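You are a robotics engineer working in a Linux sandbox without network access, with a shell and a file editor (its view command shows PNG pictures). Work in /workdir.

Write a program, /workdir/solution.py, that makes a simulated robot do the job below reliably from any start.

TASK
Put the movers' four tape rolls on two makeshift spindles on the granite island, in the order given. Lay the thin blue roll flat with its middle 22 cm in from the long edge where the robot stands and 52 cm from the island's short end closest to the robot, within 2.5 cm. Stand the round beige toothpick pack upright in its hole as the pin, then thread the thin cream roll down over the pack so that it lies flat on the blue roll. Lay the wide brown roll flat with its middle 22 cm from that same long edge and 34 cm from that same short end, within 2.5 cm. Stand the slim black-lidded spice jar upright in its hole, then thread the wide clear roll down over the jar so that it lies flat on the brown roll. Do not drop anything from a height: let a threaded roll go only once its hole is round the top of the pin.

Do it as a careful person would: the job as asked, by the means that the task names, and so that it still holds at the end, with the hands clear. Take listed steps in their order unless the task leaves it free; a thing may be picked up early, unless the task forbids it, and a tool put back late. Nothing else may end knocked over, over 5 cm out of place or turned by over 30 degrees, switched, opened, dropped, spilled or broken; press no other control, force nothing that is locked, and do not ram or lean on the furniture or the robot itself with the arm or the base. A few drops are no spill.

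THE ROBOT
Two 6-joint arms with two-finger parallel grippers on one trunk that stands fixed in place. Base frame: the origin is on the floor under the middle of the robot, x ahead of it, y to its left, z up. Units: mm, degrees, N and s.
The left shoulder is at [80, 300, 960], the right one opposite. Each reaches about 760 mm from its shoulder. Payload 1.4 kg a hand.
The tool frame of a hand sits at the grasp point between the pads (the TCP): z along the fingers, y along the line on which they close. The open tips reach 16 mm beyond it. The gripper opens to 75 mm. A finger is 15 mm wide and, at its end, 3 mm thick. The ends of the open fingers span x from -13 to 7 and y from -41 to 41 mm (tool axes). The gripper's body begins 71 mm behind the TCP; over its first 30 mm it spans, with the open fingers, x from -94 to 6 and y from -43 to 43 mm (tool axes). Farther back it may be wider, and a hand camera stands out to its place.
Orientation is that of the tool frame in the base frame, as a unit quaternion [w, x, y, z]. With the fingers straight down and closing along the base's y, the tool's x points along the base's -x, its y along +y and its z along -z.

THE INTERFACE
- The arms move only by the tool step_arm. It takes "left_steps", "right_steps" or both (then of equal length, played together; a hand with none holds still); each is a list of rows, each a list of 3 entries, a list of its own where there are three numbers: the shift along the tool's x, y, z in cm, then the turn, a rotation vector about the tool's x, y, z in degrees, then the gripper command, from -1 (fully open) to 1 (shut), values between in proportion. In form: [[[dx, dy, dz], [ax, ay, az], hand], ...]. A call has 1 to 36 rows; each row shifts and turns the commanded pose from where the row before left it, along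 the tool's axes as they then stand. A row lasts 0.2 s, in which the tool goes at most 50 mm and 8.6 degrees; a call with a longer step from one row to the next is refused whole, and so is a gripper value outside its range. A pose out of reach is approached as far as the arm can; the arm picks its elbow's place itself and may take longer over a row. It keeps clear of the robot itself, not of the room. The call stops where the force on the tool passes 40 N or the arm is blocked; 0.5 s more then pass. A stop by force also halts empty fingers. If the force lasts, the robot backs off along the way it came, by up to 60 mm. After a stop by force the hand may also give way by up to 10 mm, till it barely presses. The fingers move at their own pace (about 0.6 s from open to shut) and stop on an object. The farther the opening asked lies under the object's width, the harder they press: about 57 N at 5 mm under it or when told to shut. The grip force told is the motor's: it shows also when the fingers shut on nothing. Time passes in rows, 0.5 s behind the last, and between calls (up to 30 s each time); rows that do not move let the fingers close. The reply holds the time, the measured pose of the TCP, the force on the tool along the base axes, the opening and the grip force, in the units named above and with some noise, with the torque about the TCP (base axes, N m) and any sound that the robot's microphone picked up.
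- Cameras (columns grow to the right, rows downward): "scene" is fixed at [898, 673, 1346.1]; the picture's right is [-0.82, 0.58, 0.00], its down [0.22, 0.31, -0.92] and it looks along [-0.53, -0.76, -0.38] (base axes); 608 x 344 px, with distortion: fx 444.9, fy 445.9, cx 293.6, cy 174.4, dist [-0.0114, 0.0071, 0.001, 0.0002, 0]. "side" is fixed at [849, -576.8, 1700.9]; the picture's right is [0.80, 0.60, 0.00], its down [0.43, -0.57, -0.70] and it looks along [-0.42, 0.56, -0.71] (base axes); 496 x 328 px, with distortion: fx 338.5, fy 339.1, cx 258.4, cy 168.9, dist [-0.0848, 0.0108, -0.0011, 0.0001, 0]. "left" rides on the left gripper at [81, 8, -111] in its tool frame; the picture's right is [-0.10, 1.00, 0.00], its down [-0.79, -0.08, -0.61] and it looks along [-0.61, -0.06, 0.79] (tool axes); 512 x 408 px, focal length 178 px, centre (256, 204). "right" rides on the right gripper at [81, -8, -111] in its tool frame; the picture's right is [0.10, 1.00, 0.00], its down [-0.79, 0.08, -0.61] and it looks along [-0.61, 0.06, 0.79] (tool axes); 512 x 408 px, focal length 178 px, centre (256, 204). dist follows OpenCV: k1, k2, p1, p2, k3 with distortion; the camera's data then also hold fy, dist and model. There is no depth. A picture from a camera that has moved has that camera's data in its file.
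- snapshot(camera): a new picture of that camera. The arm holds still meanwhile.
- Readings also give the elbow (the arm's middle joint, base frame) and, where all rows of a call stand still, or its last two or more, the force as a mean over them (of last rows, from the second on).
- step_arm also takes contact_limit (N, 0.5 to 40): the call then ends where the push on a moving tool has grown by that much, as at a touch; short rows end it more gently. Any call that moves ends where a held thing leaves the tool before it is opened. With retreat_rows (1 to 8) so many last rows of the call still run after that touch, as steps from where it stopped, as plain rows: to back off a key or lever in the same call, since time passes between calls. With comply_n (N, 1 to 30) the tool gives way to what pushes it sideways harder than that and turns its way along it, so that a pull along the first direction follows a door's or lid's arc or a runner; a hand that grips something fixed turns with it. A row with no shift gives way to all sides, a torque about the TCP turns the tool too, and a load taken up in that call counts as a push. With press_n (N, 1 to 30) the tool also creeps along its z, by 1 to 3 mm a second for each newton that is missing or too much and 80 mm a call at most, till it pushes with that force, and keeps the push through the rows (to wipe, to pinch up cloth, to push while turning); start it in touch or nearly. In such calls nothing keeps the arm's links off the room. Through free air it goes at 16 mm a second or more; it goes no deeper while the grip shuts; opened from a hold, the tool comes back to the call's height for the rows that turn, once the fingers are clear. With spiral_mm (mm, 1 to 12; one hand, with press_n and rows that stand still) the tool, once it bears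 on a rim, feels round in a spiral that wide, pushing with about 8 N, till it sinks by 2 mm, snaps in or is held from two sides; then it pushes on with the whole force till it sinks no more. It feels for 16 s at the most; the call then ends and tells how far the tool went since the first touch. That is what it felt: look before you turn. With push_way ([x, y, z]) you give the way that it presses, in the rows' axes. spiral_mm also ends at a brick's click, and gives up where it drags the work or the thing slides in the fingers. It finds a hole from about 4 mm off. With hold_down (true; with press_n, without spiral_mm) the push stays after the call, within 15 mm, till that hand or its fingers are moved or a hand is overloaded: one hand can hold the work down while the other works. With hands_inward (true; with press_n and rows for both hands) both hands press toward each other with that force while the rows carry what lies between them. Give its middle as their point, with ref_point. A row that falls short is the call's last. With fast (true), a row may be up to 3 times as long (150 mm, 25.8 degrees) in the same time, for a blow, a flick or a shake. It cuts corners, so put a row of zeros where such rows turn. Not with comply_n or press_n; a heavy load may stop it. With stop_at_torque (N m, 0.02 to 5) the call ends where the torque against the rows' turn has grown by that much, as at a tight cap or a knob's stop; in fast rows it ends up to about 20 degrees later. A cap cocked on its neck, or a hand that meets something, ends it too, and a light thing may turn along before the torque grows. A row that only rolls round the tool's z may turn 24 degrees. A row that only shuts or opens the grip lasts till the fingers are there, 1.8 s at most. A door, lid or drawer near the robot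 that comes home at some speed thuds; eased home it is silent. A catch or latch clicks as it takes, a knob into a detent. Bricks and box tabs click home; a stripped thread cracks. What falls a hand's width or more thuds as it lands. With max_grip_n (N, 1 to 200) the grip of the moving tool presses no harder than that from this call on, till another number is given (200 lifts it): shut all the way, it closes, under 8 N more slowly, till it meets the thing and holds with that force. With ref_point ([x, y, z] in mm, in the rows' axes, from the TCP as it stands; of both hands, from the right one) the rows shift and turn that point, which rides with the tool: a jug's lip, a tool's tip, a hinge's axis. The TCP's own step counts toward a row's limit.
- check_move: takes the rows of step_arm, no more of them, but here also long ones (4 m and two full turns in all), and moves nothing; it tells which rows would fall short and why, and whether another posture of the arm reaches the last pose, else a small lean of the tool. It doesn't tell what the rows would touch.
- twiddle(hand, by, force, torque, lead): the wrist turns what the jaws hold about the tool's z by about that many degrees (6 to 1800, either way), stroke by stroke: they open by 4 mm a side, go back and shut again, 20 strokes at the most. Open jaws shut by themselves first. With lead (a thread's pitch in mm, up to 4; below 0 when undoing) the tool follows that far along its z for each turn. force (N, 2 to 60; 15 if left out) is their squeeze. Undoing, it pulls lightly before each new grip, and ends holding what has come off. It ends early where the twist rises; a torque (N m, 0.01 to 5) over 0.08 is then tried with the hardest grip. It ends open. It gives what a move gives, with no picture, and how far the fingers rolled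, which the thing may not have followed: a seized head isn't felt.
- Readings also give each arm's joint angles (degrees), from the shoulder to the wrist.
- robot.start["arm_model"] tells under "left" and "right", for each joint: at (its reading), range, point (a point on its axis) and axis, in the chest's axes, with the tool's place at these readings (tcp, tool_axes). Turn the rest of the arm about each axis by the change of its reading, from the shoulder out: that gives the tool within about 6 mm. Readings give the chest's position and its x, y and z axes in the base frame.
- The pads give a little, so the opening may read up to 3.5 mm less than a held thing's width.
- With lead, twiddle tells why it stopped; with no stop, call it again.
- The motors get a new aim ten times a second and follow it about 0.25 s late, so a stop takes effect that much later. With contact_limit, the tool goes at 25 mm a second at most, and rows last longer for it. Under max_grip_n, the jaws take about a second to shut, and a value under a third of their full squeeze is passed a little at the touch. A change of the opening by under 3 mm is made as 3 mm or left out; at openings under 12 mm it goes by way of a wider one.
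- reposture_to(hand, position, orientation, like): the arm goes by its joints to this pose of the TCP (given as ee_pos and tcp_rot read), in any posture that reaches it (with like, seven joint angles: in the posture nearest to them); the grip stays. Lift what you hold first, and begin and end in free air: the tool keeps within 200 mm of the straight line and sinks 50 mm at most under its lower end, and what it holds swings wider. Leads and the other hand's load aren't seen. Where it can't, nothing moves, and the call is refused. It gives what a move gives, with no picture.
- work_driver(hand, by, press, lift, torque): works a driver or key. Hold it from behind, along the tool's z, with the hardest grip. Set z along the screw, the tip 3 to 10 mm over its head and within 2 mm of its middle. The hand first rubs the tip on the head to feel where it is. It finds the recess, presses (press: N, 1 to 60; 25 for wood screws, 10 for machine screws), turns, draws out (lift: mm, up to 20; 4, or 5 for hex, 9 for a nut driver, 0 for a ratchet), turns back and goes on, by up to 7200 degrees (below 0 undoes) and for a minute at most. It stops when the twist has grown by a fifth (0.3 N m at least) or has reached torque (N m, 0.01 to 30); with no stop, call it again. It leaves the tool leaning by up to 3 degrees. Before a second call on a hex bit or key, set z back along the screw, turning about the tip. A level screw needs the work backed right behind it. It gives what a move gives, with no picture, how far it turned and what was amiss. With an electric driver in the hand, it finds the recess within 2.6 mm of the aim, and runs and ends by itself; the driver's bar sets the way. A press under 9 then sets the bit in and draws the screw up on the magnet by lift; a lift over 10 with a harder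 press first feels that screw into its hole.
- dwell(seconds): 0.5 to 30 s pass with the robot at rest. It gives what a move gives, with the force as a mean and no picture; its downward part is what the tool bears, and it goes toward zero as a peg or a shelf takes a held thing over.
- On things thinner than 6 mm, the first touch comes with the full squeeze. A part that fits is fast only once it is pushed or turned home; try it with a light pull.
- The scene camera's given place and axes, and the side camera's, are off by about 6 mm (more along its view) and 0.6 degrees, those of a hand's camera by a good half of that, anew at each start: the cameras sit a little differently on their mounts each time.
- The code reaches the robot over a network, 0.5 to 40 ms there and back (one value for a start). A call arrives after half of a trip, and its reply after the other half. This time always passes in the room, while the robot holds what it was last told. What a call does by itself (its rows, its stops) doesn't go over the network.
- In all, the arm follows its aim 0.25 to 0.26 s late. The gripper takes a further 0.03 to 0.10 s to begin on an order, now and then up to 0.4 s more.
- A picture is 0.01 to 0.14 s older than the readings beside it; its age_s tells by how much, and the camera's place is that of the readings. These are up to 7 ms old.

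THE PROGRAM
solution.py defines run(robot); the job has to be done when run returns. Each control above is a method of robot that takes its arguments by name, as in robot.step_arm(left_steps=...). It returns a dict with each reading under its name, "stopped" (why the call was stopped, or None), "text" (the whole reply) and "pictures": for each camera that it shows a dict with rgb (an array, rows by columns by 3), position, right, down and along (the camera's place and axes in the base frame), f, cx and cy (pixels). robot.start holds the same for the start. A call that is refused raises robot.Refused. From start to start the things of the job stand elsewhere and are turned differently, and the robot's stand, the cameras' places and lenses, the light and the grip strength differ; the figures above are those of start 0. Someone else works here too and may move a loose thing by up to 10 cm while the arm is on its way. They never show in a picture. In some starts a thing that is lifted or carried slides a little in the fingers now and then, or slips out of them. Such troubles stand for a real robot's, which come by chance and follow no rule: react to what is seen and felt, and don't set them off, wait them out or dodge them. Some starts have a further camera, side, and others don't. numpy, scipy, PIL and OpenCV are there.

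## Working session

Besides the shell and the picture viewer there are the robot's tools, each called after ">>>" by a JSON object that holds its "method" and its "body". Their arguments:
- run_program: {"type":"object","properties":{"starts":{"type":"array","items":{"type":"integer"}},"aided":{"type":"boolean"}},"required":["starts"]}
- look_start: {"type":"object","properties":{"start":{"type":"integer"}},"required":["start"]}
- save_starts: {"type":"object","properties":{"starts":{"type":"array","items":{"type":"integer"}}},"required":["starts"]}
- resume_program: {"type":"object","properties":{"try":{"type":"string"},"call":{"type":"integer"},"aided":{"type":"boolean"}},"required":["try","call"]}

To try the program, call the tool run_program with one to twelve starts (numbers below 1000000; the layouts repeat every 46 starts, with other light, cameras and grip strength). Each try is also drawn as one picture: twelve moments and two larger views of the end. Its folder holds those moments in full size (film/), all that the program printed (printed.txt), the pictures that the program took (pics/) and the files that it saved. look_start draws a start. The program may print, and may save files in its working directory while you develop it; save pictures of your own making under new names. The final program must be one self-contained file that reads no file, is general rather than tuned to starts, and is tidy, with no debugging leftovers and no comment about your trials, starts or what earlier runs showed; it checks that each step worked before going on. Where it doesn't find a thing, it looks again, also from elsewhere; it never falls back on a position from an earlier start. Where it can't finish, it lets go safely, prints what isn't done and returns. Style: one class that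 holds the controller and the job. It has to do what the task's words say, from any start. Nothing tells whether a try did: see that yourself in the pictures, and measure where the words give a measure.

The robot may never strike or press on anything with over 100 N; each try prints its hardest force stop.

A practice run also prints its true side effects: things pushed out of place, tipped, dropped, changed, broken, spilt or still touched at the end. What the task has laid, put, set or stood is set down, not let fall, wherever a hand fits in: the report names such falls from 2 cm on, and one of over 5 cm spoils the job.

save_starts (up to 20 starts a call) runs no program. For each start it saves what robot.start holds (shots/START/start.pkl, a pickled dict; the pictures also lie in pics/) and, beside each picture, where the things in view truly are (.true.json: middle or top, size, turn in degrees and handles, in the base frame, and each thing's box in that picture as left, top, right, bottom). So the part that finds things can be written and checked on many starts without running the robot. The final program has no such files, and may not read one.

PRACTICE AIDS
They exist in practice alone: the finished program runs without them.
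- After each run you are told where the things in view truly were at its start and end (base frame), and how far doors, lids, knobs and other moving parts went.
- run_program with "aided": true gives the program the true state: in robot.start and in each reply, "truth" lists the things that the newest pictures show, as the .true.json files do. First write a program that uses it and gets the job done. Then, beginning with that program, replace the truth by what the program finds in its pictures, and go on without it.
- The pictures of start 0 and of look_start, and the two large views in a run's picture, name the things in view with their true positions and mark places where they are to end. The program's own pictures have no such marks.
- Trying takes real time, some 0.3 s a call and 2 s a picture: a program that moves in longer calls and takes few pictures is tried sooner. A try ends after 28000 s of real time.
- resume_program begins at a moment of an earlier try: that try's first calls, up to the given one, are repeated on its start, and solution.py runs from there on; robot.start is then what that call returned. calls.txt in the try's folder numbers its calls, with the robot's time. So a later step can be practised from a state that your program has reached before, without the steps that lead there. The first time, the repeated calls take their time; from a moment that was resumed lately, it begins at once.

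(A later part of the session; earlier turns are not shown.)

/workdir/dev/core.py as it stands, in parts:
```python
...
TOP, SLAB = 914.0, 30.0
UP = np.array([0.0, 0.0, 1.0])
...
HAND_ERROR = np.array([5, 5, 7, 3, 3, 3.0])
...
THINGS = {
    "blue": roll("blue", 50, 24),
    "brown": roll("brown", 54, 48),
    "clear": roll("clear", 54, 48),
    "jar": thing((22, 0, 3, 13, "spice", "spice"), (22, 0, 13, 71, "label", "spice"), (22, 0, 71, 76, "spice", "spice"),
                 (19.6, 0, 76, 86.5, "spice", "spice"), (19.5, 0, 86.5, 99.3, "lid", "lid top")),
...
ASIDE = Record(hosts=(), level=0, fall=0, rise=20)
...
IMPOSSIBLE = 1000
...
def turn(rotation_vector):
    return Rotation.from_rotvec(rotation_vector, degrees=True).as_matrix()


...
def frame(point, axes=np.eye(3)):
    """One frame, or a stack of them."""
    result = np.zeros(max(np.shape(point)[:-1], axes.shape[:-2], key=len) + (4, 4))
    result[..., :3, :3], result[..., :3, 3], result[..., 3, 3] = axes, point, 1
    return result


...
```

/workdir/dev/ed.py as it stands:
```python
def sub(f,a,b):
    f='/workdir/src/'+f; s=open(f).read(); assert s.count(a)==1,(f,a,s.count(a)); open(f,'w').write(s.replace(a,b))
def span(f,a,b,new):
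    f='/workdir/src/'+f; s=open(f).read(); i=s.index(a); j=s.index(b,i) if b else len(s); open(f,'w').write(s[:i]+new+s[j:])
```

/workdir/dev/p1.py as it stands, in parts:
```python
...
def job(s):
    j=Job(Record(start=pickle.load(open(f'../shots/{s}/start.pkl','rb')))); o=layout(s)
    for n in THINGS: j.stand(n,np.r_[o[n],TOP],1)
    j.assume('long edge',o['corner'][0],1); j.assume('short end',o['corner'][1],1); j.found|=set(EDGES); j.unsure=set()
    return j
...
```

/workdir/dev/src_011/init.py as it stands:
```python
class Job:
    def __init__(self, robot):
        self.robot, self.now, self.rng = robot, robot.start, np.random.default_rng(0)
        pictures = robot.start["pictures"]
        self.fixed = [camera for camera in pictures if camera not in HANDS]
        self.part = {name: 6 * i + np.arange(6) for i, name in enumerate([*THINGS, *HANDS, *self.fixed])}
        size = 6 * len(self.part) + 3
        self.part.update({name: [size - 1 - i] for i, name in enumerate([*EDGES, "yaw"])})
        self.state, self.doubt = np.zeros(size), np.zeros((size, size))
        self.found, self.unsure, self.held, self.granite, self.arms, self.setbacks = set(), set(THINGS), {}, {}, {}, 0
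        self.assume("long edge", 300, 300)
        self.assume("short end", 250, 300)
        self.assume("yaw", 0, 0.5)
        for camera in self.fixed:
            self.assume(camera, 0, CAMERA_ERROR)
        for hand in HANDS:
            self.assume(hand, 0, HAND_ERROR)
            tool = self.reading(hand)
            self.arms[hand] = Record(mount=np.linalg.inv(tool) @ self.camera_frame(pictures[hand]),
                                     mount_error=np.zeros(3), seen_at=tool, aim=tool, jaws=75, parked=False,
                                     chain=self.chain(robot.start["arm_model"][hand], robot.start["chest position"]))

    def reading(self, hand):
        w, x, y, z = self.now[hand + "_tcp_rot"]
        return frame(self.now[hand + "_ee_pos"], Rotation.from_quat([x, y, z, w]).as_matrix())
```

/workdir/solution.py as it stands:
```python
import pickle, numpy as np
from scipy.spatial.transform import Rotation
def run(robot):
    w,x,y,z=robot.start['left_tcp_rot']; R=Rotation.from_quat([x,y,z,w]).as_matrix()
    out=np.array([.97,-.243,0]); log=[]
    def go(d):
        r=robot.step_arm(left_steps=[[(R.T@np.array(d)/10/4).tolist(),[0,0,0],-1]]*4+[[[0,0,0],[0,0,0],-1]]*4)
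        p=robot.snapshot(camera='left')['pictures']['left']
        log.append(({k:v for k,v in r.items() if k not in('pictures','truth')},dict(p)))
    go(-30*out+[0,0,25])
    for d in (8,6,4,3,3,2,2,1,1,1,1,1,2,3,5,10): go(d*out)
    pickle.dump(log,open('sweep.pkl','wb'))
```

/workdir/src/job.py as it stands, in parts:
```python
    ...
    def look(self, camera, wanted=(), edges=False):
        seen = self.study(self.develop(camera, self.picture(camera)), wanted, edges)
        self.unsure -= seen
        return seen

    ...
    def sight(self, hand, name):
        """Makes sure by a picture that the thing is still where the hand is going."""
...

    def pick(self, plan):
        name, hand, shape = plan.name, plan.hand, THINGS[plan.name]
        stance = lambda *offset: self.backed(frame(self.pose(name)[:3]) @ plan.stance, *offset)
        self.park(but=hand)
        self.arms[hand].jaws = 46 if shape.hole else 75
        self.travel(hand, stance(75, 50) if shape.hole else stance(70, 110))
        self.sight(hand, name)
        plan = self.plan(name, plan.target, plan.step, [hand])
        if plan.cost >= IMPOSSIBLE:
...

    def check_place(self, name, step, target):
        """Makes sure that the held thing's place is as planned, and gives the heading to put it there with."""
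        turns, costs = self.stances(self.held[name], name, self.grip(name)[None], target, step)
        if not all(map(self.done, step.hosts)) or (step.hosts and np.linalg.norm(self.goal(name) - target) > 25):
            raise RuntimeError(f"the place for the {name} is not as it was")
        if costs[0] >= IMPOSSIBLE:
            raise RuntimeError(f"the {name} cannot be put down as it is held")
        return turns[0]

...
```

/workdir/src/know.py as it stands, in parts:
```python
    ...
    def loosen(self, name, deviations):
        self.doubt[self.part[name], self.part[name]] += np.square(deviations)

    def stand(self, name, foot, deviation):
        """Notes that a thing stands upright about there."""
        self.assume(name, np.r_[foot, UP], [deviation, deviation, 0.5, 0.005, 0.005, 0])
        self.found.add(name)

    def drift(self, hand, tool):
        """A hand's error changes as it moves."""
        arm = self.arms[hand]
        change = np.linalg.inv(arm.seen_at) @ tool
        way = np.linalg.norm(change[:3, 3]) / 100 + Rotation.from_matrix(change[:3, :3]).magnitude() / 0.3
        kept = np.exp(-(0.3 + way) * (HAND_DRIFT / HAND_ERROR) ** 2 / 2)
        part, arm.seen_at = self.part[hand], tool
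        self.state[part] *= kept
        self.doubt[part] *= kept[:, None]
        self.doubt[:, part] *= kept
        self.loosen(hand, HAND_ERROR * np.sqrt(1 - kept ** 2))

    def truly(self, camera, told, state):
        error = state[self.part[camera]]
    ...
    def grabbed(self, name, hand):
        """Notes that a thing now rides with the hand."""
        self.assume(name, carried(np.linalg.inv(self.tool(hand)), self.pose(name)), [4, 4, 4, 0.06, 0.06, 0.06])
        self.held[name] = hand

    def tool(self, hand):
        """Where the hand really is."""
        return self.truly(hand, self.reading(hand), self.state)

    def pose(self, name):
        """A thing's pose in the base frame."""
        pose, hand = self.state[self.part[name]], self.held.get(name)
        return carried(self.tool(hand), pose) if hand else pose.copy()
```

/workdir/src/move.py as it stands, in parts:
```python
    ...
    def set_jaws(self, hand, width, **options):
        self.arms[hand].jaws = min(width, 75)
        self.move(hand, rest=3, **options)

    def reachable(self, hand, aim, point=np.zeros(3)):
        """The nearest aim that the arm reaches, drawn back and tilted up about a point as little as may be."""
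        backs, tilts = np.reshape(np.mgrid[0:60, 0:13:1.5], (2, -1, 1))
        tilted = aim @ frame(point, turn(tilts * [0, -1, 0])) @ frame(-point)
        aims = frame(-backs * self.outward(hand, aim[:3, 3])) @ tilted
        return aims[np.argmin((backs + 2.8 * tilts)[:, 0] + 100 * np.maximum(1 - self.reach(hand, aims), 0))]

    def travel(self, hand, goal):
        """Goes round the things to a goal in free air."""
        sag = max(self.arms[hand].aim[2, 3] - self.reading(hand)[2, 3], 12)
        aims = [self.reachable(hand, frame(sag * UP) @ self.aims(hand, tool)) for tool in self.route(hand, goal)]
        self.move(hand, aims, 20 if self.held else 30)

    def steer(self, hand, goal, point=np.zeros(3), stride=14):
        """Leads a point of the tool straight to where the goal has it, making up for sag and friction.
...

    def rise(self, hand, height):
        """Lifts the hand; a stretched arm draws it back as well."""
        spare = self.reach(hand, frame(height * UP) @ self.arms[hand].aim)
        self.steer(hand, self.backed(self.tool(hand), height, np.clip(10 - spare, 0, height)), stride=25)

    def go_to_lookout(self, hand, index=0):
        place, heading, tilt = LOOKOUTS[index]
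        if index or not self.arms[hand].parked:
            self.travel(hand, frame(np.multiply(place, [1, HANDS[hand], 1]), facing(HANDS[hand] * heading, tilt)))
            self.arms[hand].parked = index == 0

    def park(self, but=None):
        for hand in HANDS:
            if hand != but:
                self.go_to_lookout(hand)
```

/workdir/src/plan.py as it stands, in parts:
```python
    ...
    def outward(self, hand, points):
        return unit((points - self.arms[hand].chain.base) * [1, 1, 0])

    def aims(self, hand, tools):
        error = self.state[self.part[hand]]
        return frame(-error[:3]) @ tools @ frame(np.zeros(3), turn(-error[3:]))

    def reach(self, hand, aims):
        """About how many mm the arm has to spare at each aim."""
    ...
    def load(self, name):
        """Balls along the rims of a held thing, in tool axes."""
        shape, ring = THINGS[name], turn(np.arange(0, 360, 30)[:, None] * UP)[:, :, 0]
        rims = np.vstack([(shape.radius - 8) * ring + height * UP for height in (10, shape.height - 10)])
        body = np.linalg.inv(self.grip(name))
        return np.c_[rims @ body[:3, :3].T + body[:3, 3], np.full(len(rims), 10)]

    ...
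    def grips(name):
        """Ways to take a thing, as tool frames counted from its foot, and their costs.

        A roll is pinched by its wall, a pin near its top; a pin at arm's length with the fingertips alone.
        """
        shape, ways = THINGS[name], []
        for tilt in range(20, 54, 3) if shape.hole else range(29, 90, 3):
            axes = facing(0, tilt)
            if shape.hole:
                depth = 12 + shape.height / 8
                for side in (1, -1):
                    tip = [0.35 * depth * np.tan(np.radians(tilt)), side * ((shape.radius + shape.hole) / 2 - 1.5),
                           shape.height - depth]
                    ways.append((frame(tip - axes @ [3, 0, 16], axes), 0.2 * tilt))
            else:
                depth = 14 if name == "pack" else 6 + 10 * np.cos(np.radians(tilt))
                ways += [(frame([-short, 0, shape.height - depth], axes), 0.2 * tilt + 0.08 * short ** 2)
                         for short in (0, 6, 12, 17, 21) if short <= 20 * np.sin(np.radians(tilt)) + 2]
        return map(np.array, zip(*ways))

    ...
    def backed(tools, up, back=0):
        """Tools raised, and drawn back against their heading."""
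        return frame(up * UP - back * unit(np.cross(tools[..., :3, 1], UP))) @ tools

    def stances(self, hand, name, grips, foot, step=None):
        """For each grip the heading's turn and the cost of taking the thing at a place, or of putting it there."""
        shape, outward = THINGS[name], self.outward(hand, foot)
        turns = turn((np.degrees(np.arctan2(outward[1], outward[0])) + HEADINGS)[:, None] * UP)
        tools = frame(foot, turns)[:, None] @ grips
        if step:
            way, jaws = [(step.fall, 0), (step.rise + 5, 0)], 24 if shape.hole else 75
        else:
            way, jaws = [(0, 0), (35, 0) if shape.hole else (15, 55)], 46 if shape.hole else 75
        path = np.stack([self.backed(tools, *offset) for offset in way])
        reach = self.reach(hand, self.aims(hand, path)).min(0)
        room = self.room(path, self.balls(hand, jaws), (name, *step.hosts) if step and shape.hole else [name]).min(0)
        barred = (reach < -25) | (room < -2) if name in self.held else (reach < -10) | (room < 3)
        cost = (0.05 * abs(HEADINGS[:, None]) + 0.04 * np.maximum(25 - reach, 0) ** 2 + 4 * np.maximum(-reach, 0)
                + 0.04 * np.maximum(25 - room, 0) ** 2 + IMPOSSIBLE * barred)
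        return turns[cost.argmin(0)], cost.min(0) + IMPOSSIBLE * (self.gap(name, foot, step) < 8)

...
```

```bash
cd /workdir/src; PYTHONPATH=../dev python - <<'E'
from ed import *
span('move.py','    def reachable(','    def travel','''    def reachable(self, hand, aim, point=np.zeros(3)):
        """The nearest aim that leaves the elbow a little bent: drawn back, or tilted up about a point of the load.

        A straight arm stays straight instead, and its hand tilts down to shorten it.
        """
        straight = self.arms[hand].straight
        backs, tilts = np.reshape(np.mgrid[0:60, 0:13 if straight or point.any() else 1], (2, -1, 1))
        tilted = aim @ frame(point, turn(tilts * [0, 1 if straight else -1, 0])) @ frame(-point)
        aims = frame(-backs * self.outward(hand, aim[:3, 3])) @ tilted
        amiss = abs(self.reach(hand, aims) + 6) - 0.7 if straight else 10 - self.reach(hand, aims)
        return aims[np.argmin((backs + 2.5 * tilts)[:, 0] + 100 * np.maximum(amiss, 0))]

''')
sub('move.py','''        sag = max(self.arms[hand].aim[2, 3] - self.reading(hand)[2, 3], 12)
''','''        self.arms[hand].straight = False
        sag = max(self.arms[hand].aim[2, 3] - self.reading(hand)[2, 3], 12)
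''')
span('move.py','    def rise(','    def go_to_lookout','''    def rise(self, hand, height):
        self.steer(hand, self.backed(self.tool(hand), height), stride=25)

''')
sub('init.py','jaws=75, parked=False,\n','jaws=75, parked=False,\n                                     straight=False,\n')
sub('plan.py','return frame(-error[:3]) @ tools','return frame(-error[2] * UP) @ tools')
span('plan.py','                depth = 14 if name','        return map(','''                sine, cosine = axes[0, 2], -axes[2, 2]
                depths = {14 if name == "pack" else 6 + 10 * cosine: 0, 4 - 16 * cosine: 15}
                ways += [(frame([-short, 0, shape.height - depth], axes), 0.2 * tilt + 0.08 * short ** 2 + extra)
                         for short in (0, 6, 12, 17, 21) for depth, extra in depths.items()
                         if short <= 21 * sine + 2 and (short > 10 or not extra)]
''')
sub('know.py','''        part, arm.seen_at = self.part[hand], tool
''','''        wild = np.interp(self.reach(hand, np.array([arm.seen_at, tool])).min(), [2, 8, 40], [25, 10, 0])
        part, outward, arm.seen_at = self.part[hand], self.outward(hand, tool[:3, 3]), tool
''')
sub('know.py','''        self.loosen(hand, HAND_ERROR * np.sqrt(1 - kept ** 2))
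''','''        self.loosen(hand, HAND_ERROR * np.sqrt(1 - kept ** 2))
        self.doubt[np.ix_(part[:3], part[:3])] += wild ** 2 * (np.outer(outward, outward) + 0.12 * np.diag(UP))
''')
sub('know.py',"""A hand's error changes as it moves.""","""A hand's error changes as it moves, and wildly so along the arm where the elbow is nearly straight.""")
span('job.py','    def pick(','    def check_place','''    def close_in(self, plan):
        """Brings the open fingers round the thing, with a straight arm if a bent one falls short."""
        name, hand, arm = plan.name, plan.hand, self.arms[plan.hand]
        axes = np.array([np.cross(plan.stance[:3, 1], UP), plan.stance[:3, 1], UP])
        short, up = -axes[0] @ plan.stance[:3, 3], 0
        for _ in range(5):
            self.steer(hand, self.stance(plan, up, min(4 - short, 0) * arm.straight))
            self.sight(hand, name)
            ahead, aside, above = axes @ (self.tool(hand) - self.stance(plan))[:3, 3]
            spent, up = self.reach(hand, arm.aim) < 12, 0
            if spent and short - ahead > 15 and not arm.straight:
                arm.straight, up = True, 10
            elif (spent or abs(ahead) < 5) and abs(aside) < 3 and abs(above) < 3.5:
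                break
        if abs(aside) > 8 or above > 7:
            raise RuntimeError(f"the fingers do not get round the {name}")

    def pick(self, plan):
        name, hand, shape = plan.name, plan.hand, THINGS[plan.name]
        far, near = ((75, 50), (35, 0)) if shape.hole else ((70, 110), (15, 55))
        self.park(but=hand)
        self.arms[hand].jaws = 46 if shape.hole else 75
        self.travel(hand, self.stance(plan, *far))
        self.sight(hand, name)
        plan = self.plan(name, plan.target, plan.step, [hand])
        if plan.cost >= IMPOSSIBLE:
            raise RuntimeError(f"the {hand} hand has no way to the {name}")
        self.travel(hand, self.stance(plan, *near))
        self.steer(hand, self.stance(plan, *near))
        self.sight(hand, name)
        self.close_in(plan)
        self.set_jaws(hand, 0, max_grip_n=30 if name == "pack" else 200)
        width = shape.radius - shape.hole + 3 if shape.hole else 2 * shape.radius - 4
        if abs(self.now[hand + "_grip_width"] - width) > 8:
            self.unsure.add(name)
            raise RuntimeError(f"the fingers have not caught the {name}")
        self.grabbed(name, hand)
        self.rise(hand, 45 if self.arms[hand].straight else 35)
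        self.look(hand, [name])

''')
sub('plan.py','''    def stances(self''','''    def stance(self, plan, up=0, back=0):
        return self.backed(frame(self.pose(plan.name)[:3]) @ plan.stance, up, back)

    def stances(self''')
E
sh build.sh; cd ../dev; export OMP_NUM_THREADS=1; python p1.py 7 15 17 23 14 16 20 12 33; cat > p2.py <<'E'
from p1 import *
for name in ('pack','jar','blue','brown'):
  for hand,y in (('right',-200),('left',250)):
    j=job(17); out=f'{name} {hand}'
    for n in THINGS:
        if n!=name: j.stand(n,np.array([500,-700 if y>0 else 600,TOP]),1)
    for r in range(640,810,10):
        j.stand(name,np.array([60+np.sqrt(r*r-(abs(y)-300)**2),y,TOP]),1); p=j.plan(name,np.array([520,y/2,TOP]),ASIDE,[hand])
        if p.cost>20: out+=f" {r}:"+('X' if p.cost>=1000 else f"t{np.degrees(np.arccos(-p.stance[2,2])):.0f}s{np.hypot(*p.stance[:2,3]):.0f}z{p.stance[2,3]:.0f}/{p.cost:.0f}")
        if p.cost>=1000: break
    print(out)
E
python p2.py; cd ..; for s in 23 58 62; do grep -B3 -A4 "not where" runs/015_start$s/notes.txt | grep -E "PICK|look" | cut -c1-200; done
```

```text
7: blue r38h-0/11 pack r59s0h0/14 cream r44h-0/11 brown l41h-0/8 clear*[460. -70.] l38h0/95 jar l83s17h-0/72 clear l53h0/11 6.0s
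15: blue r32h0/9 pack r53s0h10/17 cream r38h40/11 brown r41h-0/8 clear*[460.  90.] l44h0/99 jar l83s17h0/75 clear r50h0/11 5.9s
17: blue r38h0/11 pack r65s0h-0/18 cream r44h0/11 brown l41h-0/8 clear*[ 460. -130.] l47h-0/66 jar l80s12h-0/42 clear l53h-0/11 3.3s
23: blue r20h-0/7 pack r50s0h-0/13 cream r41h0/9 brown r26h0/6 clear*[410.  40.] l47h0/70 jar l80s12h0/45 clear r41h0/8 3.4s
14: blue r32h0/9 pack r59s0h20/15 cream r41h0/9 brown r47h0/10 jar l83s0h20/49 clear*[460. -50.] l38h-10/51 clear r53h0/28 0.5s
16: blue r23h-0/7 pack r44s0h0/12 cream r35h0/8 brown r35h-0/7 clear*[ 410. -100.] l32h-10/43 jar l80s0h-0/22 clear r47h0/9 3.2s
20: blue l47h0/12 pack r65s0h-20/19 cream r53h0/14 brown l35h-0/7 jar l80s0h-30/37 clear l47h0/10 0.1s
12: blue r32h0/9 pack r59s0h20/15 cream r41h0/9 brown l50h0/10 jar l77s0h-0/15 clear*[460. -50.] l38h-10/51 clear r53h0/28 0.5s
33: blue r44h0/11 pack r65s6h0/25 cream r50h-0/11 brown l38h0/8 jar l80s6h30/30 clear l50h0/10 0.1s
pack right 700:t65s6z53/23 710:t65s6z53/31 720:t65s12z53/45 730:t71s12z68/54 740:t71s12z68/68 750:t74s12z67/86 760:t74s21z67/113 770:t74s21z67/175 780:X
pack left 700:t65s6z53/22 710:t65s6z53/31 720:t65s12z53/45 730:t71s12z68/53 740:t71s12z68/68 750:t74s12z67/85 760:t74s21z67/112 770:t74s21z67/174 780:X
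jar right 730:t80s0z92/21 740:t80s6z92/27 750:t80s6z92/39 760:t83s12z92/53 770:t83s17z92/73 780:t86s17z93/100 790:t86s21z93/150 800:X
jar left 730:t80s0z92/21 740:t80s6z92/27 750:t80s6z92/39 760:t83s12z92/53 770:t83s17z92/72 780:t86s17z93/100 790:t86s21z93/149 800:X
blue right 660:t53s43z21/23 670:t53s43z21/34 680:t53s43z21/68 690:X
blue left 660:t53s43z21/22 670:t53s43z21/34 680:t53s43z21/67 690:X
brown right 660:t53s45z42/27 670:t53s45z42/59 680:X
brown left 660:t53s45z42/26 670:t53s45z42/57 680:X
  #28 look right pick:1000 H[-1.4 -1.5  1.5  2.4  0.6 -1.5] brown[-0.1  2.2 -0. ]t0 | brown:0.74/0.67/2 clear:0.73/0.53/1 jar:0.41/0.73/0 cream- blue- pack-
  #29 look right pick:1007 H[-1.5 -1.4  1.4  2.5  0.7 -1.6] brown[-1.   1.5  0. ]t0 | brown:0.06/0.11/-1! clear:0.62/0.62/0 jar:0.48/0.74/0 cream- blue- pack- brown?:0.68/0.67/-1
PICK brown right cost 6 tilt 29 off [ 23.4 -37.9  45.4] at [441.1 -44.5 914. ] to [ 552.4 -164.3  914. ] aside False t=159.7 call 169
  #30 look right pick:1000 H[-2.6 -0.6  2.3  2.2  0.8 -1.7] brown[-0.  1.  0.]t0 | brown:0.71/0.65/1 clear:0.77/0.64/1 cream- blue- jar- pack-
  #12 look right pick:1000 H[-0.6 -1.4  5.   0.3 -0.7 -2.1] pack[ 2.7 -0.3  0.6]t0 | blue:0.77/0.59/0 clear:0.81/0.57/1 pack:0.49/0.65/2 jar:0.53/0.61/1 cream- brown-
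  #13 look right pick:1007 H[ 0.4 -2.   4.3  0.2 -0.6 -2. ] pack[5.8 1.2 0.7]t0 | blue:0.80/0.59/0 clear:0.88/0.67/1 pack-0.03/0.11/-1! jar:0.50/0.60/1 cream- brown- pack?:0.71/0.61/-1
PICK pack right cost 20 tilt 65 off [ 0.  0. 53.] at [ 746.8 -256.7  914.2] to [ 607.  -194.9  914. ] aside False t=73.5 call 71
  #14 look right pick:1000 H[-1.8  0.5  5.1 -0.1 -0.8 -2.1] pack[6.9 1.5 0.6]t0 | blue:0.55/0.68/2 pack:0.56/0.51/2 jar:0.58/0.64/1 cream- brown- clear-
  #4 look right pick:1000 H[-2.5 -5.4 -2.2 -2.3  2.9  1.9] blue[ 4.  -3.6 -0. ]t0 | blue:0.71/0.71/25 brown:0.82/0.61/7 cream:0.76/0.54/1 clear:0.79/0.55/2 jar:0.44/0.71/4 pack:0.48/0.47/2
  #5 look right pick:1007 H[-1.4 -2.3 -0.8 -2.7  2.7  2. ] blue[ 2.  -3.8 -0. ]t0 | blue:0.05/0.10/-1! cream:0.76/0.55/3 pack:0.46/0.56/1 brown:0.38/0.64/2 jar:0.47/0.65/0 clear- blue?:0.55/0.76/-1
PICK blue right cost 7 tilt 20 off [  5.4 -42.2  25.1] at [ 406.  -249.8  914. ] to [ 554.7 -245.3  914. ] aside False t=21.2 call 19
  #6 look right pick:1000 H[-2.3 -2.3  0.4 -2.7  2.6  2.4] blue[ 2.4 -3.6  0. ]t0 | blue:0.70/0.70/1 cream:0.71/0.55/1 brown:0.81/0.52/2 clear:0.76/0.55/1 pack:0.48/0.60/1 jar:0.26/0.63/0
```

```bash
cd /workdir; ls; wc -l src/*.py dev/core.py solution.py; cat src/build.sh; cat dev/harness.py
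```

```text
dev
ds
pics
runs
shots
solution.py
src
start0
view
   197 src/head.py
    27 src/init.py
   214 src/job.py
   211 src/know.py
    98 src/move.py
   175 src/plan.py
   229 src/see.py
  1151 dev/core.py
  1227 solution.py
  3529 total
cd /workdir/src; cat head.py init.py see.py know.py plan.py move.py job.py > ../dev/core.py
cat ../dev/core.py ../dev/harness.py > ../solution.py


class Dev(Job):
    def __init__(s, robot):
        s.log, s.txt, s.tag = [], '', ''
        super().__init__(robot)
    def note(s, v, n, si, good):
        s.txt += f" {n}:" + (f"{si.colours:.2f}/{si.edges:.2f}/{getattr(si,'surprise',-1):.0f}{'' if good else '!'}" if si else '-')
    def picture(s, camera):
        p = super().picture(camera); s.last = dict(p); s.truth = s.robot.truth
        return p
    def study(s, view, wanted=(), edges=False):
        import copy, sys
        before = copy.deepcopy({k: v for k, v in vars(s).items() if k not in ('robot', 'log', 'last', 'now', 'truth')})
        s.txt = ''; seen = super().study(view, wanted, edges)
        where = '<'.join(f.name + ':' + str(f.lineno) for f in __import__('traceback').extract_stack()[::-1][1:4] if f.name not in ('look', 'sight', 'work', 'run'))
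        err = ''
        if getattr(s, 'truth', None):
            kinds = {'masking tape roll': ['cream', 'blue'], 'packing tape roll': ['brown', 'clear'], 'toothpick pack': ['pack'], 'paprika jar': ['jar']}
            for t in s.truth:
                ks = [k for k in kinds.get(t['name'], []) if k in s.found]
                if ks:
                    d = {k: s.pose(k)[:3] + unit(s.pose(k)[3:]) * THINGS[k].height / 2 - t['centre'] for k in ks}; k = min(d, key=lambda k: np.linalg.norm(d[k]))
                    if k in s.held or k in wanted or np.linalg.norm(d[k]) > 10 or t['tilt'] > 3: err += f" {k}{d[k]}t{t['tilt']}"
        print(f"  #{len(s.log)} look {view.camera} {where} H{s.state[s.part[view.camera]]}{err} |{s.txt.replace(':-','-')}")
        if hasattr(s, 'last'):
            pic = dict(s.last); pic['rgb'] = cv2.imencode('.png', np.asarray(pic['rgb']))[1]
        else: pic = None
        s.log.append(dict(before=before, now={k: v for k, v in s.now.items() if k != 'pictures'}, pic=pic, cam=view.camera, wanted=list(wanted), edges=edges, where=where, truth=getattr(s, 'truth', None), after=s.state.copy()))
        return seen
    def move(s, hand, *a, **k):
        try: super().move(hand, *a, **k)
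        finally: print(s.calls, s.now['clock'], hand, 'aim', s.arms[hand].aim[:3, 3], 'at', s.reading(hand)[:3, 3], s.now[hand + '_joint angles'], s.now[hand + '_ft_force'], s.now[hand + '_grip_width'], file=MOVES)
    def pick(s, p):
        print(f"PICK {p.name} {p.hand} cost {p.cost:.0f} tilt {np.degrees(np.arccos(-p.stance[2,2])):.0f} off {p.stance[:3,3]} at {s.pose(p.name)[:3]} to {p.target} aside {p.step is ASIDE} t={s.now['clock']} call {s.calls}")
        super().pick(p)
    def steer(s, hand, goal, point=np.zeros(3), stride=14):
        c = s.calls; super().steer(hand, goal, point, stride); q = np.r_[point, 1]
        print(f"  steer {s.calls-c} miss{((s.tool(hand)-goal)@q)[:3]} ang {np.linalg.norm(twist(goal[:3,:3].T@s.tool(hand)[:3,:3])):.1f} lag{(s.arms[hand].aim-s.reading(hand))[:3,3]} F{s.now[hand+'_ft_force']} w{s.now[hand+'_grip_width']}")
    def set_jaws(s, hand, width, **k):
        super().set_jaws(hand, width, **k); print('  jaws', round(width), s.now[hand + '_grip_width'], s.now[hand + '_finger_force'])
    def release(s, name, step):
        print('  RELEASE', name, s.pose(name)[:3] - s.goal(name), 'tilt', round(np.degrees(np.arccos(unit(s.pose(name)[3:])[2])), 1))
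        super().release(name, step); print('  LIES', name, s.pose(name)[:3] - s.goal(name), s.done(name))
    @property
    def calls(s): return s.robot.calls


class Counter:
    def __init__(s, robot): s.r, s.calls, s.start, s.Refused = robot, 0, robot.start, robot.Refused
    def step_arm(s, **k):
        s.calls += 1; r = s.r.step_arm(**k)
        if r["stopped"] or any("sound" in x or "heard" in x or "out of reach" in x for x in r): print("  REPLY", s.calls, {a: b for a, b in r.items() if a not in ("text", "pictures", "truth") and not a.startswith(("left_", "right_", "chest")) and "allow" not in a})
        return r
    def snapshot(s, **k): s.calls += 1; r = s.r.snapshot(**k); s.truth = r.get('truth'); return r


def run(robot):
    import sys, pickle, io
    np.set_printoptions(precision=1, suppress=True, linewidth=200)
    global MOVES; MOVES = open('moves.txt', 'w', buffering=1)
    out = sys.stdout; sys.stdout = open('notes.txt', 'w', buffering=1)
    j = Dev(Counter(robot))
    try: j.run()
    finally:
        print('END', {n: (j.pose(n)[:3]).round().tolist() for n in THINGS}, j.island(j.state)[:2, 3], 'calls', j.calls)
        verdict = ''
        T = robot.snapshot(camera='scene').get('truth') or []
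        C = [t['top'] for t in T + (robot.start.get('truth') or []) if 'near corner' in t['name']]
        if C:
            for k, g in (('masking', (60, -90)), ('toothpick', (60, -90)), ('packing', (60, 90)), ('paprika', (60, 90))):
                for t in sorted((t for t in T if k in t['name']), key=lambda t: t['centre'][2]):
                    d = np.subtract(t['centre'], [C[0][0] + g[0], C[0][1] + g[1], TOP]); verdict += f" {k[:4]}({d[0]:.0f},{d[1]:.0f},{d[2]:.0f})" + (f"t{t['tilt']}" if t['tilt'] > 2 else '')
        print('VERDICT' + verdict)
        sys.stdout = out; pickle.dump(j.log, open('log.pkl', 'wb'))
        print(''.join((l[:24] + '\n' if 'PICK' in l else l) for l in open('notes.txt') if l.startswith(('Setback', 'Stopped', 'Not done', 'Both', '  REPLY', 'VERDICT')) or 'aside True' in l)[-900:])
```

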